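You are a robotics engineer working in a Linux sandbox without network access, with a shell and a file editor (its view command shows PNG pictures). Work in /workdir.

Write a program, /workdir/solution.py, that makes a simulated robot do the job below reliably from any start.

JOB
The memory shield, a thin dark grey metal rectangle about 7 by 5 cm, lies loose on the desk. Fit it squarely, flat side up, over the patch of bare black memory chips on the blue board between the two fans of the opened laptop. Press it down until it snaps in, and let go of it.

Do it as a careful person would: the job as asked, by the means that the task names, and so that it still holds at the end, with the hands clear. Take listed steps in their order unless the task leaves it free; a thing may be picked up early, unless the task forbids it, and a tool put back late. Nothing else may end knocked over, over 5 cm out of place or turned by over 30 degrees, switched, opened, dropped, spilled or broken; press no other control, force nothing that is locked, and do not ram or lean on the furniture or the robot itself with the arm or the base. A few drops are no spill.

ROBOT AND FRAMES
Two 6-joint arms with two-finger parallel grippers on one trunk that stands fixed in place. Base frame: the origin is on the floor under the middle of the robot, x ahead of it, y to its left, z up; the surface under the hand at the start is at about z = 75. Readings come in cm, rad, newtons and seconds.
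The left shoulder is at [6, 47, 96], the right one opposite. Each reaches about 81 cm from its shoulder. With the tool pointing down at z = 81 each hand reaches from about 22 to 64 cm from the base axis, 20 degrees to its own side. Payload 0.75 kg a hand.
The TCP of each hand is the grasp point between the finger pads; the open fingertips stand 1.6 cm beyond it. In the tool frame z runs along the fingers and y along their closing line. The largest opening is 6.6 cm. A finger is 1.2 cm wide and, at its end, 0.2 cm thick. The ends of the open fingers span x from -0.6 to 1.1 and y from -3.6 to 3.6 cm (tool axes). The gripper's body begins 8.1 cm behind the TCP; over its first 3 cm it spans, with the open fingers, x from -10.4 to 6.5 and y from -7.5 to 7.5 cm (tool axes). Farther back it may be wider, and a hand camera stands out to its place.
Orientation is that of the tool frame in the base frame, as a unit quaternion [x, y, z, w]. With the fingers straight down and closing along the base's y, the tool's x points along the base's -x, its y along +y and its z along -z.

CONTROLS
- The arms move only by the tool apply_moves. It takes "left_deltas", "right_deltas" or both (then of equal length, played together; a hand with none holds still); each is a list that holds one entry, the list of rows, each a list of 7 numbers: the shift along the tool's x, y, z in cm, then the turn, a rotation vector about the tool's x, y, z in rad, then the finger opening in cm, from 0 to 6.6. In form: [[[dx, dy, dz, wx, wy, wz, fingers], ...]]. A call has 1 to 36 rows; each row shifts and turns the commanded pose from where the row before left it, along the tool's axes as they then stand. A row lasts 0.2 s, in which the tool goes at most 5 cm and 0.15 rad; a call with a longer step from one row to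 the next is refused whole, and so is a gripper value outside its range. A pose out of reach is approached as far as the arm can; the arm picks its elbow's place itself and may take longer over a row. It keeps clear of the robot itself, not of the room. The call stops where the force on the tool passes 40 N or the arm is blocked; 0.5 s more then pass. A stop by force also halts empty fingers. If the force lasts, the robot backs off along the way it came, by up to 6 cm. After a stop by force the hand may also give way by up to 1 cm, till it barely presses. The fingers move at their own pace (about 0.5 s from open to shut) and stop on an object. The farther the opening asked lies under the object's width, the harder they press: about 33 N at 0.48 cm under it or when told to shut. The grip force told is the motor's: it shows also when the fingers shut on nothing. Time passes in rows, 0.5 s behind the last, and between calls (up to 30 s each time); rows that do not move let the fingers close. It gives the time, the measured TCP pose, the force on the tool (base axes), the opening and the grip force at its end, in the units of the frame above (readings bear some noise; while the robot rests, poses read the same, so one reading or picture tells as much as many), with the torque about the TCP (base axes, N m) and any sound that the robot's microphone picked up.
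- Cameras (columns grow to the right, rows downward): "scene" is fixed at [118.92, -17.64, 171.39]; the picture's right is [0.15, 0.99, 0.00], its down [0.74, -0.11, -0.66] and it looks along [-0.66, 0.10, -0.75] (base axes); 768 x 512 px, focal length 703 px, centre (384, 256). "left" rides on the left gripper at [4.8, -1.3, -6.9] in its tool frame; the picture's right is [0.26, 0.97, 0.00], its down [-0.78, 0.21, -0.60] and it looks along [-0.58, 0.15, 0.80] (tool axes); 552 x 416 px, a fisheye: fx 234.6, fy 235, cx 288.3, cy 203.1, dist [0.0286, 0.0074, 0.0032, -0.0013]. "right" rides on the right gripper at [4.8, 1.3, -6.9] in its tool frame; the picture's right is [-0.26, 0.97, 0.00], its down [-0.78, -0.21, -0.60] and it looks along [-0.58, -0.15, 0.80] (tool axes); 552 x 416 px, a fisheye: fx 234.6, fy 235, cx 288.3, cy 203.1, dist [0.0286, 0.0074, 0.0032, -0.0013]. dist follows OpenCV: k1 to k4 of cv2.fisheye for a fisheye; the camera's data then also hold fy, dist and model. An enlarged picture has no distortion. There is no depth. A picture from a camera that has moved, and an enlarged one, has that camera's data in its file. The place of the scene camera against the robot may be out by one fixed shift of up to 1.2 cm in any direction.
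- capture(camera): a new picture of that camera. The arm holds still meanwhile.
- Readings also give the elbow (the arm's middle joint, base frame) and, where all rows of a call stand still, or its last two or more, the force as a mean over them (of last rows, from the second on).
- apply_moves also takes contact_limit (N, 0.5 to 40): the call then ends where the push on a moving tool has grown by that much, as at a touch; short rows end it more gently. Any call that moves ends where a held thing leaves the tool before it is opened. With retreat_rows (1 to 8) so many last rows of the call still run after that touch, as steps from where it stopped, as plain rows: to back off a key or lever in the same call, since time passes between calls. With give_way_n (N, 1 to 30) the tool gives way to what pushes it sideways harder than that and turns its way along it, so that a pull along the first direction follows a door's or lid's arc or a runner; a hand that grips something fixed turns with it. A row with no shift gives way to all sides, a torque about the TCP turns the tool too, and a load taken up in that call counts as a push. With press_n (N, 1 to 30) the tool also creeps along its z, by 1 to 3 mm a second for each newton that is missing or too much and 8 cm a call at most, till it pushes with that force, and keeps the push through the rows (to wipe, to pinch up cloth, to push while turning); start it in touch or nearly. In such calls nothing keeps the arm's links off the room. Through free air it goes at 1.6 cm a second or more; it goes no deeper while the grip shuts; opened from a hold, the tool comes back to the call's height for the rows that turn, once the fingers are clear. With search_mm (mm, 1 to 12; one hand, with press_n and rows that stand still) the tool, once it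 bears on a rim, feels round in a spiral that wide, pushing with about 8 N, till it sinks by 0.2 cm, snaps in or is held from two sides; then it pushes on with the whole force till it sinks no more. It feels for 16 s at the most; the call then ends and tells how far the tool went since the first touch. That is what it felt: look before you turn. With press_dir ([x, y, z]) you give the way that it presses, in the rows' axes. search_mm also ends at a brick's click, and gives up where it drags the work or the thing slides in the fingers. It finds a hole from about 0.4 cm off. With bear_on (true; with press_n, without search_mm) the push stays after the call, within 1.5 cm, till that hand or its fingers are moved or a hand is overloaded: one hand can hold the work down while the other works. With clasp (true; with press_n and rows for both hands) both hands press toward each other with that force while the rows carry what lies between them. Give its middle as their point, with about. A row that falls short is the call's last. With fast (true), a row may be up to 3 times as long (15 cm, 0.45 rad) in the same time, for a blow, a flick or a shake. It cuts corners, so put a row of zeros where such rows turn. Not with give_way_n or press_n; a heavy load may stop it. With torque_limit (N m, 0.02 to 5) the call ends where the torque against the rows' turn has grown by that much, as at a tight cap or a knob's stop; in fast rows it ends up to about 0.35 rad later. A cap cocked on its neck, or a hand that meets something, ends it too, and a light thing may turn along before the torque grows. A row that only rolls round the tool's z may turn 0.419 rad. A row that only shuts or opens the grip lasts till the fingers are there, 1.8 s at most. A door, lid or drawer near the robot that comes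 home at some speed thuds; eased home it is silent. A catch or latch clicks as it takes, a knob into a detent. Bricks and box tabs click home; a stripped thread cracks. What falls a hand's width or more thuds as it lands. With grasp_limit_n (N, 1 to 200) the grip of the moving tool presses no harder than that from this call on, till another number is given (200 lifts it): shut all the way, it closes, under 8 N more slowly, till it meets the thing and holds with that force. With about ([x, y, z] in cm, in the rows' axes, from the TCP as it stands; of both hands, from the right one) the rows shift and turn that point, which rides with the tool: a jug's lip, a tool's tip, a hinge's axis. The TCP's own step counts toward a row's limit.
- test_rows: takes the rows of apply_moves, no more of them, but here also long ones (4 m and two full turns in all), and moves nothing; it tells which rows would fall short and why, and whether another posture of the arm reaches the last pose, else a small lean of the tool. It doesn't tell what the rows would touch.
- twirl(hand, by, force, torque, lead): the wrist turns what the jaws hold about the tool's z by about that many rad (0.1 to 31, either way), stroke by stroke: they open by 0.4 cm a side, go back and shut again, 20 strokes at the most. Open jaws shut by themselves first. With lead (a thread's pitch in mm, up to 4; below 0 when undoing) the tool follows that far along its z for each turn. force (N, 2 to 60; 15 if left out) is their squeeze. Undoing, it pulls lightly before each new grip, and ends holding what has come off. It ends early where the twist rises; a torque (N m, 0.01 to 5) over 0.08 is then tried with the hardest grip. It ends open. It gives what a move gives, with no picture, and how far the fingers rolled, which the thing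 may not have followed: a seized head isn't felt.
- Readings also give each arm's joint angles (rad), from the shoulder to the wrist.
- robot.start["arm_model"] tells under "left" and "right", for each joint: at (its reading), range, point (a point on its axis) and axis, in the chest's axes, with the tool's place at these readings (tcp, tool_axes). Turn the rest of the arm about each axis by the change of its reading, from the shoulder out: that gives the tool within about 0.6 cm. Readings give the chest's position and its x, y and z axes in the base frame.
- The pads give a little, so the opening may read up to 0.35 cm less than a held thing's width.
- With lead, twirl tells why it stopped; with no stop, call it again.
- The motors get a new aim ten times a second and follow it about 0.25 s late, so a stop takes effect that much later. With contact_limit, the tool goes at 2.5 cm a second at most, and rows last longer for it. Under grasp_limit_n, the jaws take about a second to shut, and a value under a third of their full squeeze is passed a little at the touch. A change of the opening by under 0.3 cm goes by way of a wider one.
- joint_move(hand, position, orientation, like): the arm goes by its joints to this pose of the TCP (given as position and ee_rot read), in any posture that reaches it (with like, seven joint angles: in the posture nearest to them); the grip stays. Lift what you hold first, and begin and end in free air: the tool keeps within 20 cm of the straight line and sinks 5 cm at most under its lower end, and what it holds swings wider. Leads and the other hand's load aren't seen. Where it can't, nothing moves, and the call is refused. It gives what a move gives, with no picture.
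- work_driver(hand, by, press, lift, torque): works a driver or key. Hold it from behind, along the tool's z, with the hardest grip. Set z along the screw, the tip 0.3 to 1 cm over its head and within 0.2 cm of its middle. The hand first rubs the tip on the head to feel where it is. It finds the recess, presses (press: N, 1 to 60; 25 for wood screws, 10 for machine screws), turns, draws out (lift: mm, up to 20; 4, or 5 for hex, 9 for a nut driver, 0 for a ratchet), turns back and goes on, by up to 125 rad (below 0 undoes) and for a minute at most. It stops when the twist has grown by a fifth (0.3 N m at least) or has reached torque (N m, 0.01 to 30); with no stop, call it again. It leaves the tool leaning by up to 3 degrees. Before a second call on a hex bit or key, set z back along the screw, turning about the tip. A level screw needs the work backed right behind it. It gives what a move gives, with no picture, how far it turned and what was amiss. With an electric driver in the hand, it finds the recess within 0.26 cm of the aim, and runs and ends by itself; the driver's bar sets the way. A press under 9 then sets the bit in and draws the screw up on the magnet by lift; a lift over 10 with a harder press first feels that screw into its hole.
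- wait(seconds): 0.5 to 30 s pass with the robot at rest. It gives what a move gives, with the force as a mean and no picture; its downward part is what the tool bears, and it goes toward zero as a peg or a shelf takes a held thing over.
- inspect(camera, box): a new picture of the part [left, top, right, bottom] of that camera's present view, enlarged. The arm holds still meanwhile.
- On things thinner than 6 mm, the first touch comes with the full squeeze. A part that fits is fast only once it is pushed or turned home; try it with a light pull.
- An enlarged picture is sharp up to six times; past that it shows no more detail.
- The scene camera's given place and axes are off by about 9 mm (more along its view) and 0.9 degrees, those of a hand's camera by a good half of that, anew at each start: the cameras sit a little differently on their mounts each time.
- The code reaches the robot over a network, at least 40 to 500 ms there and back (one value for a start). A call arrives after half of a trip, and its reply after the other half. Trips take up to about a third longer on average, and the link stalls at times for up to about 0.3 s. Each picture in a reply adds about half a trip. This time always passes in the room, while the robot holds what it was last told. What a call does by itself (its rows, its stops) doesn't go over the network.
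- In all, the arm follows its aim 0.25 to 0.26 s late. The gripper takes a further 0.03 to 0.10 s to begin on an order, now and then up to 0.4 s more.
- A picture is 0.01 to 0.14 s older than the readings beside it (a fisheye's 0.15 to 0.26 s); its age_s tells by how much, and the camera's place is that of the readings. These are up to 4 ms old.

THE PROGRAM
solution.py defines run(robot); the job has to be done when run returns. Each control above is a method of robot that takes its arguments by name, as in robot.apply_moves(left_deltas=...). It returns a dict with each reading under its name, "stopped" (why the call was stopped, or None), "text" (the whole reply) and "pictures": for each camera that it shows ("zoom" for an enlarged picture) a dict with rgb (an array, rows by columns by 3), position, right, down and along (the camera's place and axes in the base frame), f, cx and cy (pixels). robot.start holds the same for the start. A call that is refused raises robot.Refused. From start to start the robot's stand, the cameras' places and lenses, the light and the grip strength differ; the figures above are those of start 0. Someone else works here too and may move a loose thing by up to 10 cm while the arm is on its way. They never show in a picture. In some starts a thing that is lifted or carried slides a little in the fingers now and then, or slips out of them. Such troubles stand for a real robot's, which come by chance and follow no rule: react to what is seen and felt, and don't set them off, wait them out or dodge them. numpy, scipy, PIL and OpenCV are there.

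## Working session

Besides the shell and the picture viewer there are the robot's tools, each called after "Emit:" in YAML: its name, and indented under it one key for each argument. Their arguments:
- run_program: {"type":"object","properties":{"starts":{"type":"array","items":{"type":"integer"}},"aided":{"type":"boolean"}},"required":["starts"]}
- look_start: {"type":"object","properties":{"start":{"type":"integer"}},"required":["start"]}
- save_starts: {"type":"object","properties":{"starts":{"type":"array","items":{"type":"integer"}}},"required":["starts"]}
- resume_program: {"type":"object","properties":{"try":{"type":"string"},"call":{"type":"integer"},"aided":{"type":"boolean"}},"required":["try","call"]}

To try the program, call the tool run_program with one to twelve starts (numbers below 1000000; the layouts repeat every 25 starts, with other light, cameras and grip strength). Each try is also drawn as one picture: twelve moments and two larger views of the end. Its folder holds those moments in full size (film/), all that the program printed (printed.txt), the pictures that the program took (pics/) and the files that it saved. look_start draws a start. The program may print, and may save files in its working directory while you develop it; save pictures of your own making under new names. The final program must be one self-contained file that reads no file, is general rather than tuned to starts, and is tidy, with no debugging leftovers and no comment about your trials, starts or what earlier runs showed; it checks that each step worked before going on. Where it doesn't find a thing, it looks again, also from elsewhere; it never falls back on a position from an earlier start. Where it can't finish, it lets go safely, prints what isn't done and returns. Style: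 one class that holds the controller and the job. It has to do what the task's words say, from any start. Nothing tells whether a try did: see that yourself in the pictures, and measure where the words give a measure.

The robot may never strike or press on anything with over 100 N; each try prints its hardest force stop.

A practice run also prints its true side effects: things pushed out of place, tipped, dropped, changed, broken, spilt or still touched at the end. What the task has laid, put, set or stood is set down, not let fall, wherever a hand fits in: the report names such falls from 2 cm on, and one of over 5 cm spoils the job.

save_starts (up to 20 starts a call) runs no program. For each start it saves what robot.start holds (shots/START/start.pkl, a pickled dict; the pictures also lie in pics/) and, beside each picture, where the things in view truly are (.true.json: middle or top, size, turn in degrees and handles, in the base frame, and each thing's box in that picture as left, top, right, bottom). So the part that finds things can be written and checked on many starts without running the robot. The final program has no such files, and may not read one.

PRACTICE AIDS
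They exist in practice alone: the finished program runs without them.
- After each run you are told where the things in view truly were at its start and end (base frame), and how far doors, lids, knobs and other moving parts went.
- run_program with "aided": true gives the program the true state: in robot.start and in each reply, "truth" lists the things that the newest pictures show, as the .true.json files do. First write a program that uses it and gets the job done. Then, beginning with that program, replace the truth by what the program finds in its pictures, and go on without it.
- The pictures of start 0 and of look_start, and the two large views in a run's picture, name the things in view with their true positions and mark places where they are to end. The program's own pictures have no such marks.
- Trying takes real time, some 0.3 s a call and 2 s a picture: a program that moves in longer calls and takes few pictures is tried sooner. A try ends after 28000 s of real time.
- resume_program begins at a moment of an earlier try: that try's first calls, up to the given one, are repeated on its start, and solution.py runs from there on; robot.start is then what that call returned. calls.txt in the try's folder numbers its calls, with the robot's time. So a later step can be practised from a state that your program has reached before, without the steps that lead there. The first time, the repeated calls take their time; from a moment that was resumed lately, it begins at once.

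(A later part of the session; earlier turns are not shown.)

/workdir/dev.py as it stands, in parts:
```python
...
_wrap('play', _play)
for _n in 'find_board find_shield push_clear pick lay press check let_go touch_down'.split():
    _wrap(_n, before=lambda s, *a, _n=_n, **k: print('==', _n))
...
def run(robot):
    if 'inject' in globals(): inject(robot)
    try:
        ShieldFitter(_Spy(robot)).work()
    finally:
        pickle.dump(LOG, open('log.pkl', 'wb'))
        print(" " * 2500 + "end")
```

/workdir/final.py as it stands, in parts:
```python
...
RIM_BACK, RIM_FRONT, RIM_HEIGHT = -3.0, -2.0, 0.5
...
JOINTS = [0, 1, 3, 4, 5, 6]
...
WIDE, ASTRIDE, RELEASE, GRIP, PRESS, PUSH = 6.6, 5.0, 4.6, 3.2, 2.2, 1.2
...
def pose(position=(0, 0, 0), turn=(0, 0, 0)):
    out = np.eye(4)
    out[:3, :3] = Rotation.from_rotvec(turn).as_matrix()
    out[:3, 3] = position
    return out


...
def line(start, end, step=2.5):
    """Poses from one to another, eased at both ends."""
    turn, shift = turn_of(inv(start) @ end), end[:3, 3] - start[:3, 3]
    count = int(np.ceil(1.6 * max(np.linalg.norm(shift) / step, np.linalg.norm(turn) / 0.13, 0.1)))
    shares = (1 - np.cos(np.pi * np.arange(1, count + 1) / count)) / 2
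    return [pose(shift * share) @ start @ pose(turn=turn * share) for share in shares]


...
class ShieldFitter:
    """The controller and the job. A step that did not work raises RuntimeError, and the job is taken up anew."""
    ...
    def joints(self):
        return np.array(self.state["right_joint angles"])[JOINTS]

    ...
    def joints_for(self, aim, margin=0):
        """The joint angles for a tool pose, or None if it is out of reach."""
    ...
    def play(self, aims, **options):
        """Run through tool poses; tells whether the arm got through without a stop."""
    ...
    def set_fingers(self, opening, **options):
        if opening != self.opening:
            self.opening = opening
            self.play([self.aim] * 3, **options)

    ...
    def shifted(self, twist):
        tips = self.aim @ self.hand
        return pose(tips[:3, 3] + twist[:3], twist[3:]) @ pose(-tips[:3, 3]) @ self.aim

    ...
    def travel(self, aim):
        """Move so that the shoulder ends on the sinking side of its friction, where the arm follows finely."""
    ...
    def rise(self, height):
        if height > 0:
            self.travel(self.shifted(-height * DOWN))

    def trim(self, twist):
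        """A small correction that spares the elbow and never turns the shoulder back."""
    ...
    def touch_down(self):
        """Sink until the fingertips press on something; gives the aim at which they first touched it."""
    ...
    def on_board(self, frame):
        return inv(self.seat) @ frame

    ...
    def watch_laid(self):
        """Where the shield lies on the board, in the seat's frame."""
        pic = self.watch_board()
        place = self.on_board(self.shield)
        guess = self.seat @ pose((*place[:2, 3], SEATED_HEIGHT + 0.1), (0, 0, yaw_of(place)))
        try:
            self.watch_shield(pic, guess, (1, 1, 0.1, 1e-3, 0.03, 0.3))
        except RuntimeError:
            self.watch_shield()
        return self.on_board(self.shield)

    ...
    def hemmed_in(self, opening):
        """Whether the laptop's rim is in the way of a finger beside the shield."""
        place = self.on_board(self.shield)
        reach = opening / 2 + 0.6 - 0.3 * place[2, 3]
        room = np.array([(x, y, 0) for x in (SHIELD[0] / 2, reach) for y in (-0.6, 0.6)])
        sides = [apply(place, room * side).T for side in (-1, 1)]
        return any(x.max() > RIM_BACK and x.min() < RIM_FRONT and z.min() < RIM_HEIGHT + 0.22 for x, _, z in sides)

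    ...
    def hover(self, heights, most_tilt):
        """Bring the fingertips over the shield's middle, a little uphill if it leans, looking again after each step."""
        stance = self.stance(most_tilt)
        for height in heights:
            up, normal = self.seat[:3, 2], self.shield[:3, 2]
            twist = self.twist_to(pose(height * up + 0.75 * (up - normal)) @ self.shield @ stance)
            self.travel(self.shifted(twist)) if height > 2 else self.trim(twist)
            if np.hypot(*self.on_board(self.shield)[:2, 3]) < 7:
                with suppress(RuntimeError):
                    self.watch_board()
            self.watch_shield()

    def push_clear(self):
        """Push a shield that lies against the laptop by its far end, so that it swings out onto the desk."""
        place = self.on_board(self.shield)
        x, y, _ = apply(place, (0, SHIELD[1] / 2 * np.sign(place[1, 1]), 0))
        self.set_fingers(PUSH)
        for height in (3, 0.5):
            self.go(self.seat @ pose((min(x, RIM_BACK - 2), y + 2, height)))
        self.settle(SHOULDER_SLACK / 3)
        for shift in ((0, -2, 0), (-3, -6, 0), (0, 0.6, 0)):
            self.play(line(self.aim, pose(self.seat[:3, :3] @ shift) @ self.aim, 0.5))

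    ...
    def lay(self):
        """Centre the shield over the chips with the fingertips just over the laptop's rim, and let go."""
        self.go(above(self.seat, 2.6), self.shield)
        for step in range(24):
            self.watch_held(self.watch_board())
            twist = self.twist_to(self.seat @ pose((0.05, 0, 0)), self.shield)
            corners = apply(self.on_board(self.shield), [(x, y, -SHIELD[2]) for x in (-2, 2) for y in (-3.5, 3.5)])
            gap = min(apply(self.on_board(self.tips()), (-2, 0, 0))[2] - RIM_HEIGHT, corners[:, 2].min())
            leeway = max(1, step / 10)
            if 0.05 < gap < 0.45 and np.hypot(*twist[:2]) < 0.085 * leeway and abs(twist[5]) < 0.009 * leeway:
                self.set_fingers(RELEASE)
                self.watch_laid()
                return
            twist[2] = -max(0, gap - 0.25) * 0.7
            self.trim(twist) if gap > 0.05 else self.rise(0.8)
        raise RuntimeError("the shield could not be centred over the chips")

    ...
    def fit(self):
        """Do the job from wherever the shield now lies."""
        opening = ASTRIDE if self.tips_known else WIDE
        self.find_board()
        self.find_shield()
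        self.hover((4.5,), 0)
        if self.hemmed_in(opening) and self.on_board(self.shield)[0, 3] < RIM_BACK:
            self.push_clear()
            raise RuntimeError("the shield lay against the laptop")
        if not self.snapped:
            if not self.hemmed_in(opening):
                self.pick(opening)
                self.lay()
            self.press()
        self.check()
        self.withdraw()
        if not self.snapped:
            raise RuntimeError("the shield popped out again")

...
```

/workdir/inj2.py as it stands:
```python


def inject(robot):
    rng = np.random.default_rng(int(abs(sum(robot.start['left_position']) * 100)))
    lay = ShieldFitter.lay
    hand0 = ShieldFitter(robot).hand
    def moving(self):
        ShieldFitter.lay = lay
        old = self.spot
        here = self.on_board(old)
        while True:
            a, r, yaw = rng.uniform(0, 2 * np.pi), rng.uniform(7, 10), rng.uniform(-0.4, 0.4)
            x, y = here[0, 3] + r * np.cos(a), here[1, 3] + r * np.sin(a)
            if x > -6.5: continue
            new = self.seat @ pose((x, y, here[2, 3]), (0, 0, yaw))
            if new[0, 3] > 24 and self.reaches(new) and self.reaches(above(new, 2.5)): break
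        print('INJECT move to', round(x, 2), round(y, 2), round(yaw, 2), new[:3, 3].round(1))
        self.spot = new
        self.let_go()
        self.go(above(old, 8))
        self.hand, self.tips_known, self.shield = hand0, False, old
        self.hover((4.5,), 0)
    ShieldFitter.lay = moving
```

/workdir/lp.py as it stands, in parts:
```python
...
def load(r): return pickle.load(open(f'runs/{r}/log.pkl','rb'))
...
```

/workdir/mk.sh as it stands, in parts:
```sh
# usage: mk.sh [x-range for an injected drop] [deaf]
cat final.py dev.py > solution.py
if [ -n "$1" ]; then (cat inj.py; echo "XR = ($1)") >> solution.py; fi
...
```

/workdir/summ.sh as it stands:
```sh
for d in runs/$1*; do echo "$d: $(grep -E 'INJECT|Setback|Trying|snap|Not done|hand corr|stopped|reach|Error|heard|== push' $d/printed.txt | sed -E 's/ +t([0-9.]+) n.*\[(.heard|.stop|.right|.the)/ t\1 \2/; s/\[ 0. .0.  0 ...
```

```bash
cd /workdir && bash summ.sh 030 | sed -E 's/hand corr[^|]*\|//g' | cut -c1-520; sed -n '/INJECT/,$p' runs/030_start10/printed.txt | grep -vE 'fit_board|fit_shield|search_|fit_seat|TRUE' | cut -c1-260 | sed -n '12,50p'
```

```text
runs/030_start10:   INJECT move to -6.69 7.4 -0.01 [32.2  7.2 76.4]|Setback: the shield is not where it was.|== push_clear|Setback: a pose is out of reach.|== push_clear|Setback: a pose is out of reach.|== push_clear|Setback: a pose is out of reach.|== push_clear|Setback: a pose is out of reach.|== push_clear|Setback: a pose is out of reach.|== push_clear|Setback: a pose is out of reach.|== push_clear|Setback: a pose is out of reach.|== push_clear|Setback: a pose is out of reach.|== push_clear|Setback: a pose is ou
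runs/030_start11:   INJECT move to -14.92 -7.99 0.33 [28.4 -8.7 76.1]|Setback: the shield is not where it was.|   t145.3 'heard: snap']|OK| last  [0.01 0.02 0.49][-0.   0.3 -0.3] tip lay 5
runs/030_start13:   INJECT move to -16.96 2.3 0.18 [27.3  1.5 75.5]|Setback: the shield is not where it was.|   t158.8 'heard: snap']|OK| last  [0.   0.02 0.5 ][ 0.1 -0.1  0. ] tip lay 10
runs/030_start5:   INJECT move to -9.59 -8.34 0.01 [34.2 -9.  74.9]|Setback: the shield is not where it was.|   t152.1 'heard: snap']|OK| last  [0.   0.04 0.55][ 0.1 -0.5  1.2] tip lay 4
runs/030_start6:   INJECT move to -12.53 7.62 0.05 [36.1  1.4 75.1]|Setback: the shield is not where it was.|   t128.5 'heard: snap']|OK| last  [0.01 0.02 0.51][ 0.1 -0.1  0.2] tip lay 4
runs/030_start7:   INJECT move to -10.15 -7.65 -0.02 [28.9 -9.6 76.7]|Setback: the shield is not where it was.|   t147.9 'heard: snap']|OK| last  [0.02 0.03 0.52][0.1 0.7 0.2] tips/s lay 6
runs/030_start8:   INJECT move to -11.95 -7.1 -0.15 [31.8 -8.4 75. ]|Setback: the shield is not where it was.|   t158.9 'heard: snap']|OK| last  [0.02 0.02 0.52][ 0.1 -0.2  0.2] tip lay 4
runs/030_start9:   INJECT move to -11.02 5.86 -0.37 [37.6 -0.5 74.9]|Setback: the shield is not where it was.|   t128.1 'heard: snap']|OK| last  [0.01 0.03 0.52][ 0.1 -0.5  0.6] tip lay 6
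   t65.8 n2 lag [-0.21 -0.1  -0.68] at [32.03, 6.8, 77.02] F [-1.8, -3.3, 7.4] w 3.88 17.6 
   t66.9 n2 lag [-0.22 -0.12 -0.92] at [32.04, 6.82, 77.02] F [-3.9, -10.3, 10.1] w 3.88 17.7 
   t68.0 n2 lag [-0.25 -0.22 -1.19] at [32.07, 6.92, 77.04] F [0.3, 0.4, 11.1] w 3.88 17.7 
   t69.2 n2 lag [-0.27 -0.27 -1.44] at [32.09, 6.97, 77.04] F [-0.7, -1.5, 11.5] w 3.88 17.7 
   t70.1 n1 lag [-0.27 -0.25 -0.46] at [32.09, 6.95, 77.05] F [-4.5, -10.7, 3.7] w 3.88 17.8 
   t71.5 n3 lag [-0.27 -0.22 -0.46] at [32.09, 6.92, 77.05] F [3.3, 5.2, 3.6] w 4.58 0.0 
   t73.2 n5 lag [0.1  0.59 2.34] at [32.43, 7.59, 80.3] F [1.8, 2.4, -7.4] w 4.58 0.1 
   t74.8 n3 lag [0.12 0.52 2.1 ] at [32.41, 7.66, 80.54] F [9.6, 17.4, -5.9] w 6.58 0.1 
   t78.9 n17 lag [-0.03 -0.23 -0.66] at [29.99, -1.17, 88.12] F [-0.2, -1.3, 4.3] w 6.58 0.0 
   t80.7 n5 lag [-0.09 -0.3  -0.69] at [29.99, -1.78, 82.49] F [1.0, 2.7, 5.1] w 6.58 0.0 
Setback: the shield is not where it was.
== let_go
   t82.7 n4 lag [0.14 0.23 1.6 ] at [30.31, -1.28, 85.35] F [2.4, 3.3, -8.7] w 6.58 0.1 
== find_board
   t84.9 n7 lag [ 0.13 -0.   -0.34] at [38.65, -0.71, 84.06] F [-13.5, -17.1, 0.5] w 6.58 0.2 
  seat [38.63 -0.39 77.02][-0.1  0.2 -1.5] tips [0.04 0.3  5.48][ 2.  -1.3 -0. ] 219 droop [-0.82  0.7   0.  ]
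== find_shield
   t89.6 n15 lag [-0.14 -0.09 -0.76] at [30.16, -3.77, 89.05] F [0.7, 0.3, 5.2] w 6.58 0.1 
   t97.0 n2 lag [-0.07  0.13 -0.37] at [29.54, -2.93, 88.24] F [-7.5, -15.1, -1.2] w 6.58 0.0 
   t106.8 n15 lag [-0.08 -0.16 -0.65] at [29.29, -14.41, 88.94] F [-0.8, -0.6, 4.3] w 6.58 0.0 
   t117.6 n13 lag [-0.06  0.1  -0.32] at [28.75, 3.07, 88.29] F [-8.7, -19.1, -1.8] w 6.58 0.1 
   t125.5 n7 lag [ 0.06 -0.02 -0.32] at [32.18, 7.18, 82.56] F [-13.2, -23.6, 0.1] w 6.58 0.1 
  shield/seat [-6.62  7.88 -0.54][ 0.6 -0.2 -0.6] tips/shield [-0.04  0.12  4.5 ][-1.   0.3  0.3] tipz 3.95
== push_clear
   t129.2 n3 lag [-0.09 -0.01 -0.23] at [32.33, 7.17, 82.47] F [-11.3, -20.9, 1.1] w 1.15 0.1 
Setback: a pose is out of reach.
== let_go
   t130.8 n4 lag [0.07 0.26 1.97] at [32.64, 7.87, 86.35] F [11.4, 22.0, -2.9] w 1.15 0.1 
   t132.6 n3 lag [0.07 0.25 1.93] at [32.64, 7.88, 86.39] F [3.1, 5.9, -5.4] w 6.59 0.0 
== find_board
   t136.5 n16 lag [ 0.01 -0.13 -0.7 ] at [38.69, -0.58, 84.73] F [-1.8, -1.8, 2.9] w 6.59 0.0 
  seat [38.63 -0.38 77.03][-0.2  0.2 -1.5] tips [0.07 0.42 6.15][ 2.3 -1.1  0.3] 219 droop [-0.82  0.7   0.  ]
== find_shield
   t140.0 n8 lag [-0.1   0.12 -0.33] at [32.3, 4.87, 88.24] F [-11.7, -21.8, -1.9] w 6.59 0.0 
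   t146.9 n5 lag [-0.21  0.18 -0.28] at [32.39, 7.08, 82.52] F [-8.2, -17.2, 2.9] w 6.59 0.1 
  shield/seat [-6.58  7.91 -0.55][ 0.7 -0.2 -0.6] tips/shield [ 0.14 -0.02  4.46][-1.5  0.4 -0. ] tipz 3.91
== push_clear
   t150.1 n3 lag [-0.13  0.03 -0.27] at [32.31, 7.23, 82.51] F [-11.5, -22.4, 0.3] w 1.15 0.1 
Setback: a pose is out of reach.
```

```bash
cd /workdir && for d in runs/0{1[5-9],2[0-9]}*; do grep -m1 'shield/seat' $d/printed.txt | sed -E 's/.*shield\/seat \[([^]]*)\].*tips\/shield.*/\1/' | awk '{printf "%.0f,%.0f\n",$1,$2}'; done | sort | uniq -c
cat > t_map.py <<'EOF'
import pickle, numpy as np, glob
from final import *
class R: pass
r = R(); r.start = pickle.load(open(sorted(glob.glob('shots/*/start.pkl'))[0], 'rb'))
f = ShieldFitter(r)
print(f.arm['range'][JOINTS].round(2).tolist())
j0 = f.joints().copy()
for x in (22, 25, 28, 32, 36):
    row = []
    for y in range(-14, 18, 4):
        ok = []
        for yaw in np.arange(-100, 101, 10):
            f.state = dict(r.start); 
            j = np.array(r.start['right_joint angles']); j[6] = 2.0; f.state['right_joint angles'] = j
            if all(f.joints_for(pose((x, y, z), (0, 0, np.radians(yaw))) @ inv(f.hand), 0.05) is not None for z in (75.4, 80.4)): ok.append(int(yaw))
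        row.append(f"{y}:{(min(ok), max(ok)) if ok else None}")
    print(x, *row)
EOF
python3 t_map.py
```

```text
      1 -8,-2
      3 -9,-0
     57 -9,-1
     12 -9,-2
      3 -9,0
[[-3.05, 3.05], [-1.82, 1.22], [0.03, 3.11], [-3.05, 3.05], [-1.83, 2.2], [-3.05, 3.05]]
22 -14:(-20, 100) -10:(-10, 100) -6:(-10, 100) -2:(-10, 100) 2:(-10, 100) 6:(-10, 100) 10:(0, 70) 14:(0, 10)
25 -14:(-20, 100) -10:(-20, 100) -6:(-10, 100) -2:(-10, 100) 2:(-10, 100) 6:(-10, 100) 10:(-10, 60) 14:None
28 -14:(-20, 100) -10:(-20, 100) -6:(-20, 100) -2:(-10, 100) 2:(-10, 100) 6:(-10, 90) 10:(-10, 40) 14:None
32 -14:(-30, 100) -10:(-20, 100) -6:(-20, 100) -2:(-20, 100) 2:(-20, 100) 6:(-10, 60) 10:(-10, 10) 14:None
36 -14:(-30, 100) -10:(-30, 100) -6:(-20, 100) -2:(-20, 100) 2:(-20, 80) 6:(-20, 30) 10:None 14:None
```

View /workdir/runs/030_start10/film.png

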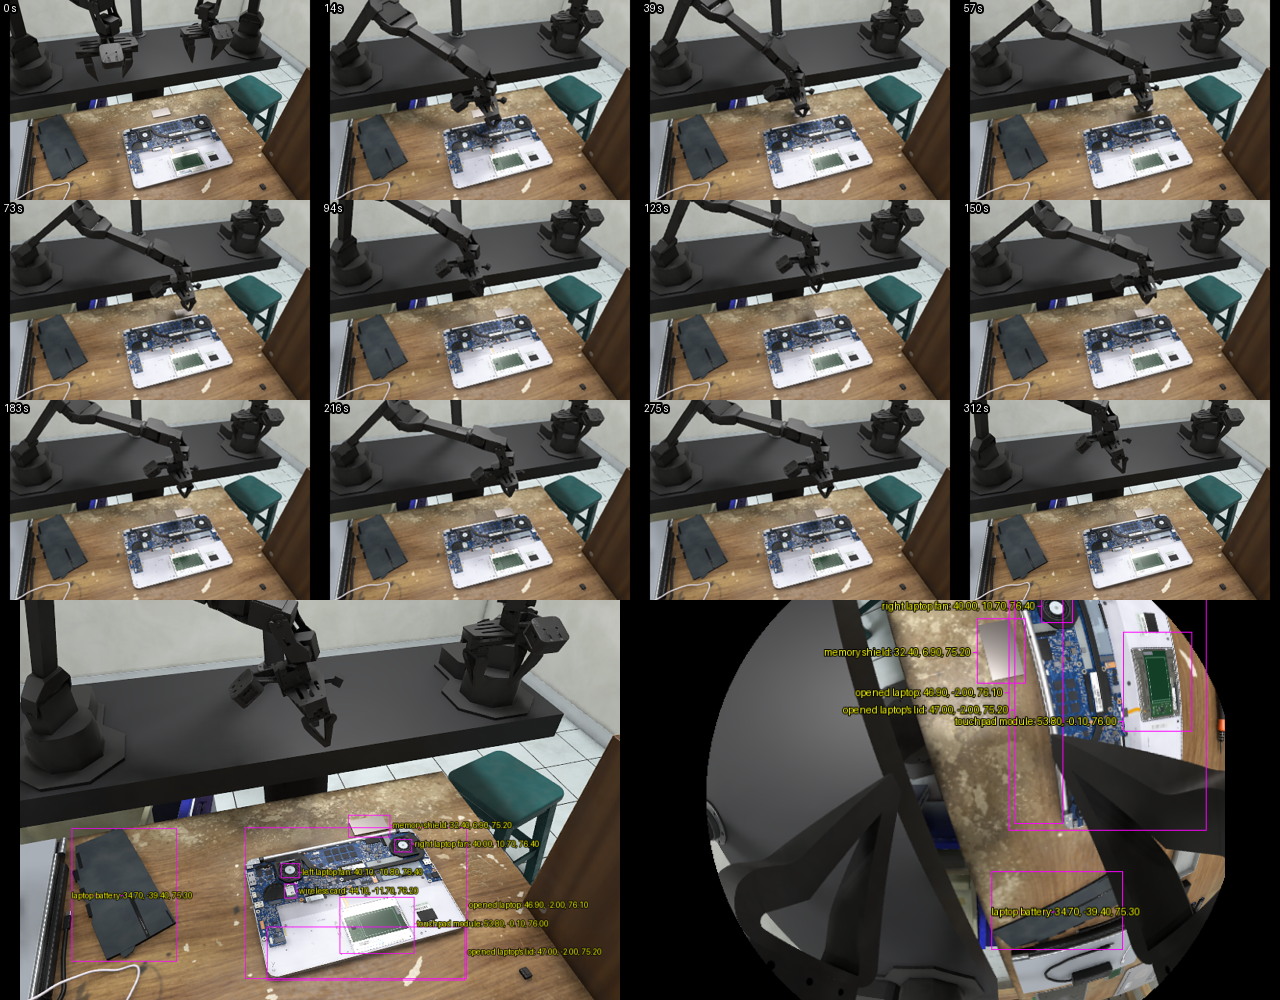

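```bash
cd /workdir && python3 - <<'EOF'
s = open('final.py').read()
def sub(old, new):
    global s
    assert s.count(old) == 1, (s.count(old), old)
    s = s.replace(old, new)
sub('''    def push_clear(self):
        """Push a shield that lies against the laptop by its far end, so that it swings out onto the desk."""
''', '''    def draw_clear(self):
        """Draw a shield that lies flat beside the laptop away from it, under the fingertips."""
        self.set_fingers(PRESS)
        self.hover((2.3, 1.5), 0)
        self.touch_down()
        self.play(line(self.aim, pose(self.seat[:3, :3] @ (-3, -1, 0)) @ self.aim, 0.5))

    def push_clear(self):
        """Push a shield that leans on the laptop by its far end, so that it swings out onto the desk."""
''')
sub('''        if self.hemmed_in(opening) and self.on_board(self.shield)[0, 3] < RIM_BACK:
            self.push_clear()
''', '''        place = self.on_board(self.shield)
        if self.hemmed_in(opening) and place[0, 3] < RIM_BACK:
            if place[2, 2] > 0.99:
                self.draw_clear()
            else:
                self.push_clear()
''')
sub('''            self.travel(self.shifted(twist)) if height > 2 else self.trim(twist)
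''', '''            if height > 2:
                self.travel(self.shifted(twist))
            else:
                self.trim(twist)
''')
sub('''            self.trim(twist) if gap > 0.05 else self.rise(0.8)
''', '''            if gap > 0.05:
                self.trim(twist)
            else:
                self.rise(0.8)
''')
open('final.py', 'w').write(s)
i = open('inj2.py').read()
i = i.replace('''            if x > -6.5: continue
''', '''            if MODE == 'near':
                x, y, yaw = rng.uniform(-6.8, -6.2), rng.uniform(-9, 8), rng.uniform(-0.05, 0.05)
            else:
                yaw = rng.uniform(0.9, 2.4)
                if x > -9: continue
''').replace("        old = self.spot\n", "        old = self.spot\n        MODE = 'near' if rng.random() < 0.5 else 'turn'\n")
open('inj3.py', 'w').write(i)
EOF
sed -i "s/find_shield push_clear/find_shield draw_clear push_clear/" dev.py; sed -i "s/== push/== push|== draw/" summ.sh
cat final.py dev.py inj3.py > solution.py; sed -i 's/print(" " \* 2500 + "end")/print("\\n" * 2500 + "end")/' solution.py; python3 -c "import solution"
```

```text
(no output)
```

Emit:
run_program:
  starts: [10,12,14,15,16,17,19,20]
  aided: true

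```text
start 10: the program ran to its end; ended at 374 s after 252 calls; force stops 0; side effects: none; picture: runs/031_start10/film.png
truly, at the start (base frame, cm): opened laptop middle [46.9, -2.0, 76.1], turned 90.0 degrees; right laptop fan middle [40.0, 10.7, 76.4], turned to -0.0 degrees (shut 0.0, open 360.0); left laptop fan middle [40.1, -10.8, 76.4], turned to -0.0 degrees (shut 0.0, open 360.0); wireless card middle [44.1, -11.7, 76.2], turned 90.0 degrees; memory shield middle [30.0, -2.0, 75.2], turned -90.0 degrees; opened laptop's lid middle [47.0, -2.0, 75.2], turned to -0.0 degrees (shut 0.0, open 130.0); touchpad module middle [53.8, -0.1, 76.0], turned 90.0 degrees; laptop battery middle [34.7, -39.4, 75.3], turned -166.0 degrees; drive's plug middle [39.7, -47.1, 75.4], turned -180.0 degrees; drive lead middle [50.1, -47.2, 75.4]; grey parts tray middle [64.4, -34.5, 75.9], turned -90.0 degrees; USB cable middle [53.7, -47.2, 76.8]; adapter's barrel plug middle [45.3, -53.1, 78.5], turned 0.0 degrees; hinge cover middle [67.3, 18.5, 75.3], turned -85.0 degrees; USB plug middle [64.7, -41.6, 75.3], turned -8.0 degrees; precision screwdriver middle [70.0, -6.5, 75.9], turned -90.0 degrees
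truly, at the end (base frame, cm): opened laptop middle [46.9, -2.0, 76.1], turned 90.0 degrees; left laptop fan middle [40.1, -10.8, 76.4], turned to -0.0 degrees (shut 0.0, open 360.0); memory shield middle [38.7, -1.0, 76.3], turned -90.0 degrees; wireless card middle [44.1, -11.7, 76.2], turned 90.0 degrees; opened laptop's lid middle [47.0, -2.0, 75.2], turned to -0.0 degrees (shut 0.0, open 130.0); right laptop fan middle [40.0, 10.7, 76.4], turned to -0.0 degrees (shut 0.0, open 360.0); tiny screw middle [50.3, 4.3, 75.9], turned 90.0 degrees; touchpad module middle [53.9, -0.1, 76.0], turned 90.0 degrees; laptop battery middle [34.7, -39.4, 75.3], turned -166.0 degrees; precision screwdriver middle [70.0, -6.5, 75.9], turned -90.0 degrees; drive's plug middle [39.7, -47.1, 75.4], turned -180.0 degrees; screwdriver's swivel cap middle [70.0, 0.8, 75.9], turned to -0.0 degrees (shut 0.0, open 360.0); grey parts tray middle [64.4, -34.5, 75.9], turned -90.0 degrees; drive lead middle [50.1, -47.2, 75.4]
truly, parts that move: right laptop fan turns from 0 (shut) to 360 (open) degrees: -0 at the start, -0 to -0 on the way, -0 at the end; left laptop fan turns from 0 (shut) to 360 (open) degrees: -0 at the start, -0 to -0 on the way, -0 at the end; opened laptop's lid turns from 0 (shut) to 130 (open) degrees: -0 at the start, -0 to -0 on the way, -0 at the end; screwdriver's swivel cap turns from 0 (shut) to 360 (open) degrees: -0 at the start, -0 to -0 on the way, -0 at the end


























































































































































































































































































































































































































































































































































































































































































































































































































































































































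





































































































































































































































































































































































































































































































































































































































































































































































































































































































































































































































































































































































































































































































































































































































































































































































































































































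end

start 12: the program ran to its end; ended at 427 s after 253 calls; force stops 0; side effects: none; picture: runs/031_start12/film.png
truly, at the start (base frame, cm): opened laptop middle [51.9, -2.0, 76.1], turned 90.0 degrees; left laptop fan middle [45.1, -10.8, 76.4], turned to -0.0 degrees (shut 0.0, open 360.0); wireless card middle [49.1, -11.7, 76.2], turned 90.0 degrees; memory shield middle [35.0, -2.0, 75.2], turned -90.0 degrees; right laptop fan middle [45.0, 10.7, 76.4], turned to -0.0 degrees (shut 0.0, open 360.0); laptop battery middle [39.7, -39.4, 75.3], turned -166.0 degrees; opened laptop's lid middle [52.0, -2.0, 75.2], turned to -0.0 degrees (shut 0.0, open 130.0); touchpad module middle [58.8, -0.1, 76.0], turned 90.0 degrees; drive's plug middle [44.7, -47.1, 75.4], turned -180.0 degrees; drive lead middle [55.1, -47.2, 75.4]; adapter's barrel plug middle [50.3, -53.1, 78.5], turned 0.0 degrees; USB cable middle [58.7, -47.2, 76.8]; grey parts tray middle [69.4, -34.5, 75.9], turned -90.0 degrees; adapter lead middle [39.6, -58.7, 78.5]
truly, at the end (base frame, cm): opened laptop middle [51.9, -2.0, 76.1], turned 90.0 degrees; left laptop fan middle [45.1, -10.8, 76.4], turned to 0.0 degrees (shut 0.0, open 360.0); memory shield middle [43.7, -1.0, 76.3], turned -90.0 degrees; wireless card middle [49.1, -11.7, 76.2], turned 90.0 degrees; opened laptop's lid middle [52.0, -2.0, 75.2], turned to -0.0 degrees (shut 0.0, open 130.0); right laptop fan middle [45.0, 10.7, 76.4], turned to 0.0 degrees (shut 0.0, open 360.0); touchpad module middle [58.9, -0.1, 76.0], turned 90.0 degrees; laptop battery middle [39.7, -39.4, 75.3], turned -166.0 degrees; precision screwdriver middle [75.0, -6.5, 75.9], turned -90.0 degrees; drive's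 plug middle [44.7, -47.1, 75.4], turned -180.0 degrees; screwdriver's swivel cap middle [75.0, 0.7, 75.9], turned to -0.0 degrees (shut 0.0, open 360.0); grey parts tray middle [69.4, -34.5, 75.9], turned -90.0 degrees; drive lead middle [55.1, -47.2, 75.4]
truly, parts that move: left laptop fan turns from 0 (shut) to 360 (open) degrees: -0 at the start, -0 to -0 on the way, 0 at the end; right laptop fan turns from 0 (shut) to 360 (open) degrees: -0 at the start, -0 to -0 on the way, 0 at the end; opened laptop's lid turns from 0 (shut) to 130 (open) degrees: -0 at the start, -0 to -0 on the way, -0 at the end; screwdriver's swivel cap turns from 0 (shut) to 360 (open) degrees: -0 at the start, -0 to -0 on the way, -0 at the end


























































































































































































































































































































































































































































































































































































































































































































































































































































































































































































































































































































































































































































































































































































































































































































































































































































































































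





































































































































































































































































































































































































































































































































































































































































































































































































































































end

start 14: the program ran to its end; ended at 192 s after 114 calls; force stops 0; side effects: none; picture: runs/031_start14/film.png
truly, at the start (base frame, cm): opened laptop middle [51.9, -2.0, 76.1], turned 90.0 degrees; right laptop fan middle [45.0, 10.7, 76.4], turned to -0.0 degrees (shut 0.0, open 360.0); left laptop fan middle [45.1, -10.8, 76.4], turned to -0.0 degrees (shut 0.0, open 360.0); wireless card middle [49.1, -11.7, 76.2], turned 90.0 degrees; memory shield middle [35.0, -2.0, 75.2], turned -90.0 degrees; opened laptop's lid middle [52.0, -2.0, 75.2], turned to -0.0 degrees (shut 0.0, open 130.0); touchpad module middle [58.8, -0.1, 76.0], turned 90.0 degrees; laptop battery middle [39.7, -39.4, 75.3], turned -166.0 degrees; drive's plug middle [44.7, -47.1, 75.4], turned -180.0 degrees; hinge cover middle [72.3, 18.5, 75.3], turned -85.0 degrees; screwdriver's swivel cap middle [75.0, 0.7, 75.9], turned to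 -0.0 degrees (shut 0.0, open 360.0); grey parts tray middle [69.4, -34.5, 75.9], turned -90.0 degrees; drive lead middle [55.1, -47.2, 75.4]; precision screwdriver middle [75.0, -6.5, 75.9], turned -90.0 degrees; USB cable middle [58.7, -47.2, 76.8]; adapter's barrel plug middle [50.3, -53.1, 78.5], turned 0.0 degrees
truly, at the end (base frame, cm): opened laptop middle [51.9, -2.0, 76.1], turned 90.0 degrees; left laptop fan middle [45.1, -10.8, 76.4], turned to -0.0 degrees (shut 0.0, open 360.0); memory shield middle [43.7, -1.0, 76.3], turned -90.0 degrees; wireless card middle [49.1, -11.7, 76.2], turned 90.0 degrees; opened laptop's lid middle [52.0, -2.0, 75.2], turned to -0.0 degrees (shut 0.0, open 130.0); right laptop fan middle [45.0, 10.7, 76.4], turned to -0.0 degrees (shut 0.0, open 360.0); tiny screw middle [55.3, 4.3, 75.9], turned 90.0 degrees; touchpad module middle [58.9, -0.1, 76.0], turned 90.0 degrees; laptop battery middle [39.7, -39.4, 75.3], turned -166.0 degrees; precision screwdriver middle [75.0, -6.5, 75.9], turned -90.0 degrees; drive's plug middle [44.7, -47.1, 75.4], turned -180.0 degrees; screwdriver's swivel cap middle [75.0, 0.7, 75.9], turned to -0.0 degrees (shut 0.0, open 360.0); grey parts tray middle [69.4, -34.5, 75.9], turned -90.0 degrees; drive lead middle [55.1, -47.2, 75.4]
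truly, parts that move: right laptop fan turns from 0 (shut) to 360 (open) degrees: -0 at the start, -0 to -0 on the way, -0 at the end; left laptop fan turns from 0 (shut) to 360 (open) degrees: -0 at the start, -0 to -0 on the way, -0 at the end; opened laptop's lid turns from 0 (shut) to 130 (open) degrees: -0 at the start, -0 to -0 on the way, -0 at the end; screwdriver's swivel cap turns from 0 (shut) to 360 (open) degrees: -0 at the start, -0 to -0 on the way, -0 at the end; tweezers leaf turns from 0 (shut) to 4 (open) degrees: -0 at the start, -0 to -0 on the way, -0 at the end















































































































































































































































































































































































































































































































































































































































































































































































































































































































































































































































































































































































































































































































































































































































































































































































































































































































































































































































































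
















































































































































































































































































































































































































































































































































































































































































































end

start 15: the program ran to its end; ended at 183 s after 109 calls; force stops 0; side effects: none; picture: runs/031_start15/film.png
truly, at the start (base frame, cm): opened laptop middle [51.9, -2.0, 76.1], turned 90.0 degrees; right laptop fan middle [45.0, 10.7, 76.4], turned to -0.0 degrees (shut 0.0, open 360.0); wireless card middle [49.1, -11.7, 76.2], turned 90.0 degrees; left laptop fan middle [45.1, -10.8, 76.4], turned to -0.0 degrees (shut 0.0, open 360.0); laptop battery middle [39.7, -39.4, 75.3], turned -166.0 degrees; memory shield middle [35.0, -2.0, 75.2], turned -90.0 degrees; opened laptop's lid middle [52.0, -2.0, 75.2], turned to -0.0 degrees (shut 0.0, open 130.0); drive's plug middle [44.7, -47.1, 75.4], turned -180.0 degrees; touchpad module middle [58.8, -0.1, 76.0], turned 90.0 degrees; drive lead middle [55.1, -47.2, 75.4]; USB cable middle [58.7, -47.2, 76.8]; grey parts tray middle [69.4, -34.5, 75.9], turned -90.0 degrees; adapter's barrel plug middle [50.3, -53.1, 78.5], turned 0.0 degrees; USB plug middle [69.7, -41.6, 75.3], turned -8.0 degrees;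 hinge cover middle [72.3, 18.5, 75.3], turned -85.0 degrees; portable hard drive middle [68.5, -46.4, 76.1], turned -91.0 degrees
truly, at the end (base frame, cm): opened laptop middle [51.9, -2.0, 76.1], turned 90.0 degrees; left laptop fan middle [45.1, -10.8, 76.4], turned to 0.0 degrees (shut 0.0, open 360.0); memory shield middle [43.7, -1.0, 76.3], turned -90.0 degrees; wireless card middle [49.1, -11.7, 76.2], turned 90.0 degrees; opened laptop's lid middle [52.0, -2.0, 75.2], turned to -0.0 degrees (shut 0.0, open 130.0); right laptop fan middle [45.0, 10.7, 76.4], turned to 0.0 degrees (shut 0.0, open 360.0); tiny screw middle [55.3, 4.3, 75.9], turned 90.0 degrees; touchpad module middle [58.9, -0.1, 76.0], turned 90.0 degrees; laptop battery middle [39.7, -39.4, 75.3], turned -166.0 degrees; precision screwdriver middle [75.0, -6.5, 75.9], turned -90.0 degrees; drive's plug middle [44.7, -47.1, 75.4], turned -180.0 degrees; screwdriver's swivel cap middle [75.0, 0.7, 75.9], turned to -0.0 degrees (shut 0.0, open 360.0); grey parts tray middle [69.4, -34.5, 75.9], turned -90.0 degrees; drive lead middle [55.1, -47.2, 75.4]; USB cable middle [58.7, -47.2, 76.8]
truly, parts that move: right laptop fan turns from 0 (shut) to 360 (open) degrees: -0 at the start, -0 to -0 on the way, 0 at the end; left laptop fan turns from 0 (shut) to 360 (open) degrees: -0 at the start, -0 to -0 on the way, 0 at the end; opened laptop's lid turns from 0 (shut) to 130 (open) degrees: -0 at the start, -0 to -0 on the way, -0 at the end; screwdriver's swivel cap turns from 0 (shut) to 360 (open) degrees: -0 at the start, -0 to -0 on the way, -0 at the end; tweezers leaf turns from 0 (shut) to 4 (open) degrees: -0 at the start, -0 to -0 on the way, -0 at the end









































































































































































































































































































































































































































































































































































































































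






















































































































































































































































































































































































































































































































































































































































































































































































































































































































































































































































































































































































































































































































































































































































































































































































































































































































































































































































































































































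end

start 16: the program ran to its end; ended at 495 s after 318 calls; force stops 0; side effects: none; picture: runs/031_start16/film.png
truly, at the start (base frame, cm): opened laptop middle [51.9, -2.0, 76.1], turned 90.0 degrees; left laptop fan middle [45.1, -10.8, 76.4], turned to -0.0 degrees (shut 0.0, open 360.0); wireless card middle [49.1, -11.7, 76.2], turned 90.0 degrees; memory shield middle [35.0, -2.0, 75.2], turned -90.0 degrees; right laptop fan middle [45.0, 10.7, 76.4], turned to -0.0 degrees (shut 0.0, open 360.0); opened laptop's lid middle [52.0, -2.0, 75.2], turned to -0.0 degrees (shut 0.0, open 130.0); laptop battery middle [39.7, -39.4, 75.3], turned -166.0 degrees; touchpad module middle [58.8, -0.1, 76.0], turned 90.0 degrees; drive's plug middle [44.7, -47.1, 75.4], turned -180.0 degrees; drive lead middle [55.1, -47.2, 75.4]; grey parts tray middle [69.4, -34.5, 75.9], turned -90.0 degrees; USB cable middle [58.7, -47.2, 76.8]; adapter's barrel plug middle [50.3, -53.1, 78.5], turned 0.0 degrees; precision screwdriver middle [75.0, -6.5, 75.9], turned -90.0 degrees
truly, at the end (base frame, cm): opened laptop middle [52.0, -2.0, 76.1], turned 90.0 degrees; memory shield middle [37.1, -1.6, 75.2], turned -89.0 degrees; left laptop fan middle [45.2, -10.8, 76.4], turned to -0.0 degrees (shut 0.0, open 360.0); wireless card middle [49.1, -11.7, 76.2], turned 90.0 degrees; opened laptop's lid middle [52.1, -2.0, 75.2], turned to -0.0 degrees (shut 0.0, open 130.0); tiny screw middle [55.4, -4.4, 75.9], turned 90.0 degrees; right laptop fan middle [45.1, 10.7, 76.4], turned to -0.0 degrees (shut 0.0, open 360.0); laptop battery middle [39.7, -39.4, 75.3], turned -166.0 degrees; touchpad module middle [58.9, -0.1, 76.0], turned 90.0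 degrees; drive's plug middle [44.7, -47.1, 75.4], turned -180.0 degrees
truly, parts that move: left laptop fan turns from 0 (shut) to 360 (open) degrees: -0 at the start, -0 to -0 on the way, -0 at the end; right laptop fan turns from 0 (shut) to 360 (open) degrees: -0 at the start, -0 to -0 on the way, -0 at the end; opened laptop's lid turns from 0 (shut) to 130 (open) degrees: -0 at the start, -0 to -0 on the way, -0 at the end; tweezers leaf turns from 0 (shut) to 4 (open) degrees: -0 at the start, -0 to -0 on the way, -0 at the end































































































































































































































































































































































































































































































































































































































































































































































































































































































































































































































































































































































































































































































































































































































































































































































































































































































































































































































































































































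
































































































































































































































































































































































































































































































































































































































































end

start 17: the program ran to its end; ended at 415 s after 297 calls; force stops 0; side effects: none; picture: runs/031_start17/film.png
truly, at the start (base frame, cm): opened laptop middle [51.9, -2.0, 76.1], turned 90.0 degrees; left laptop fan middle [45.1, -10.8, 76.4], turned to -0.0 degrees (shut 0.0, open 360.0); right laptop fan middle [45.0, 10.7, 76.4], turned to -0.0 degrees (shut 0.0, open 360.0); wireless card middle [49.1, -11.7, 76.2], turned 90.0 degrees; memory shield middle [35.0, -2.0, 75.2], turned -90.0 degrees; opened laptop's lid middle [52.0, -2.0, 75.2], turned to -0.0 degrees (shut 0.0, open 130.0); touchpad module middle [58.8, -0.1, 76.0], turned 90.0 degrees; laptop battery middle [39.7, -39.4, 75.3], turned -166.0 degrees; drive's plug middle [44.7, -47.1, 75.4], turned -180.0 degrees; hinge cover middle [72.3, 18.5, 75.3], turned -85.0 degrees; drive lead middle [55.1, -47.2, 75.4]; grey parts tray middle [69.4, -34.5, 75.9], turned -90.0 degrees; USB cable middle [58.7, -47.2, 76.8]; adapter's barrel plug middle [50.3, -53.1, 78.5], turned 0.0 degrees; screwdriver's swivel cap middle [75.0, 0.7, 75.9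], turned to -0.0 degrees (shut 0.0, open 360.0); precision screwdriver middle [75.0, -6.5, 75.9], turned -90.0 degrees
truly, at the end (base frame, cm): opened laptop middle [51.9, -2.0, 76.1], turned 90.0 degrees; left laptop fan middle [45.1, -10.8, 76.4], turned to -0.0 degrees (shut 0.0, open 360.0); memory shield middle [43.7, -1.0, 76.3], turned -90.0 degrees; wireless card middle [49.1, -11.7, 76.2], turned 90.0 degrees; opened laptop's lid middle [52.0, -2.0, 75.2], turned to -0.0 degrees (shut 0.0, open 130.0); right laptop fan middle [45.0, 10.7, 76.4], turned to -0.0 degrees (shut 0.0, open 360.0); tiny screw middle [55.3, 4.3, 75.9], turned 90.0 degrees; touchpad module middle [58.9, -0.1, 76.0], turned 90.0 degrees; laptop battery middle [39.7, -39.4, 75.3], turned -166.0 degrees; precision screwdriver middle [75.0, -6.5, 75.9], turned -90.0 degrees; drive's plug middle [44.7, -47.1, 75.4], turned -180.0 degrees; screwdriver's swivel cap middle [75.0, 0.7, 75.9], turned to -0.0 degrees (shut 0.0, open 360.0); grey parts tray middle [69.4, -34.5, 75.9], turned -90.0 degrees; drive lead middle [55.1, -47.2, 75.4]
truly, parts that move: left laptop fan turns from 0 (shut) to 360 (open) degrees: -0 at the start, -0 to -0 on the way, -0 at the end; right laptop fan turns from 0 (shut) to 360 (open) degrees: -0 at the start, -0 to -0 on the way, -0 at the end; opened laptop's lid turns from 0 (shut) to 130 (open) degrees: -0 at the start, -0 to -0 on the way, -0 at the end; screwdriver's swivel cap turns from 0 (shut) to 360 (open) degrees: -0 at the start, -0 to -0 on the way, -0 at the end; tweezers leaf turns from 0 (shut) to 4 (open) degrees: -0 at the start, -0 to -0 on the way, -0 at the end






















































































































































































































































































































































































































































































































































































































































































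









































































































































































































































































































































































































































































































































































































































































































































































































































































































































































































































































































































































































































































































































































































































































































































































































































































































































































































































































































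end

start 19: the program ran to its end; ended at 447 s after 345 calls; force stops 0; side effects: none; picture: runs/031_start19/film.png
truly, at the start (base frame, cm): opened laptop middle [51.9, -2.0, 76.1], turned 90.0 degrees; left laptop fan middle [45.1, -10.8, 76.4], turned to -0.0 degrees (shut 0.0, open 360.0); wireless card middle [49.1, -11.7, 76.2], turned 90.0 degrees; memory shield middle [35.0, -2.0, 75.2], turned -90.0 degrees; right laptop fan middle [45.0, 10.7, 76.4], turned to -0.0 degrees (shut 0.0, open 360.0); opened laptop's lid middle [52.0, -2.0, 75.2], turned to -0.0 degrees (shut 0.0, open 130.0); laptop battery middle [39.7, -39.4, 75.3], turned -166.0 degrees; touchpad module middle [58.8, -0.1, 76.0], turned 90.0 degrees; drive's plug middle [44.7, -47.1, 75.4], turned -180.0 degrees; drive lead middle [55.1, -47.2, 75.4]; USB cable middle [58.7, -47.2, 76.8]; grey parts tray middle [69.4, -34.5, 75.9], turned -90.0 degrees; adapter's barrel plug middle [50.3, -53.1, 78.5], turned 0.0 degrees; precision screwdriver middle [75.0, -6.5, 75.9], turned -90.0 degrees; adapter lead middle [39.6, -58.7, 78.5]; USB plug middle [69.7, -41.6, 75.3], turned -8.0 degrees
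truly, at the end (base frame, cm): opened laptop middle [51.9, -2.0, 76.1], turned 90.0 degrees; left laptop fan middle [45.1, -10.8, 76.4], turned to 0.0 degrees (shut 0.0, open 360.0); memory shield middle [43.7, -1.0, 76.3], turned -90.0 degrees; wireless card middle [49.1, -11.7, 76.2], turned 90.0 degrees; opened laptop's lid middle [52.0, -2.0, 75.2], turned to -0.0 degrees (shut 0.0, open 130.0); right laptop fan middle [45.0, 10.7, 76.4], turned to 0.0 degrees (shut 0.0, open 360.0); tiny screw middle [55.3, 4.3, 75.9], turned 90.0 degrees; touchpad module middle [58.9, -0.1, 76.0], turned 90.0 degrees; laptop battery middle [39.7, -39.4, 75.3], turned -166.0 degrees; precision screwdriver middle [75.0, -6.5, 75.9], turned -90.0 degrees; drive's plug middle [44.7, -47.1, 75.4], turned -180.0 degrees; screwdriver's swivel cap middle [75.0, 0.7, 75.9], turned to -0.0 degrees (shut 0.0, open 360.0); grey parts tray middle [69.4, -34.5, 75.9], turned -90.0 degrees; drive lead middle [55.1, -47.2, 75.4]; USB cable middle [58.7, -47.2, 76.8]
truly, parts that move: left laptop fan turns from 0 (shut) to 360 (open) degrees: -0 at the start, -0 to -0 on the way, 0 at the end; right laptop fan turns from 0 (shut) to 360 (open) degrees: -0 at the start, -0 to -0 on the way, 0 at the end; opened laptop's lid turns from 0 (shut) to 130 (open) degrees: -0 at the start, -0 to -0 on the way, -0 at the end; screwdriver's swivel cap turns from 0 (shut) to 360 (open) degrees: -0 at the start, -0 to -0 on the way, -0 at the end; tweezers leaf turns from 0 (shut) to 4 (open) degrees: -0 at the start, -0 to -0 on the way, -0 at the end












































































































































































































































































































































































































































































































































































































































































































































































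



















































































































































































































































































































































































































































































































































































































































































































































































































































































































































































































































































































































































































































































































































































































































































































































































































































































































































































































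end

start 20: the program ran to its end; ended at 407 s after 239 calls; force stops 0; side effects: none; picture: runs/031_start20/film.png
truly, at the start (base frame, cm): opened laptop middle [51.9, -2.0, 76.1], turned 90.0 degrees; right laptop fan middle [45.0, 10.7, 76.4], turned to -0.0 degrees (shut 0.0, open 360.0); memory shield middle [35.0, -2.0, 75.2], turned -90.0 degrees; left laptop fan middle [45.1, -10.8, 76.4], turned to -0.0 degrees (shut 0.0, open 360.0); wireless card middle [49.1, -11.7, 76.2], turned 90.0 degrees; opened laptop's lid middle [52.0, -2.0, 75.2], turned to -0.0 degrees (shut 0.0, open 130.0); touchpad module middle [58.8, -0.1, 76.0], turned 90.0 degrees; laptop battery middle [39.7, -39.4, 75.3], turned -166.0 degrees; drive's plug middle [44.7, -47.1, 75.4], turned -180.0 degrees; hinge cover middle [72.3, 18.5, 75.3], turned -85.0 degrees
truly, at the end (base frame, cm): opened laptop middle [51.9, -2.0, 76.1], turned 90.0 degrees; memory shield middle [37.0, 3.2, 75.2], turned -91.0 degrees; left laptop fan middle [45.1, -10.8, 76.4], turned to -0.0 degrees (shut 0.0, open 360.0); wireless card middle [49.1, -11.7, 76.2], turned 90.0 degrees; right laptop fan middle [45.0, 10.7, 76.4], turned to -0.0 degrees (shut 0.0, open 360.0); opened laptop's lid middle [52.0, -2.0, 75.2], turned to -0.0 degrees (shut 0.0, open 130.0); tiny screw middle [55.3, 4.3, 75.9], turned 90.0 degrees; touchpad module middle [58.8, -0.1, 76.0], turned 90.0 degrees; tiny screw middle [62.4, -4.4, 75.9], turned 90.0 degrees; laptop battery middle [39.7, -39.4, 75.3], turned -166.0 degrees
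truly, parts that move: right laptop fan turns from 0 (shut) to 360 (open) degrees: -0 at the start, -0 to -0 on the way, -0 at the end; left laptop fan turns from 0 (shut) to 360 (open) degrees: -0 at the start, -0 to -0 on the way, -0 at the end; opened laptop's lid turns from 0 (shut) to 130 (open) degrees: -0 at the start, -0 to -0 on the way, -0 at the end; screwdriver's swivel cap turns from 0 (shut) to 360 (open) degrees: -0 at the start, -0 to -0 on the way, -0 at the end



























































































































































































































































































































































































































































































































































































































































































































































































































































































































































































































































































































































































































































































































































































































































































































































































































































































































































































































































































































































































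




































































































































































































































































































































































































































































































































































































end
```

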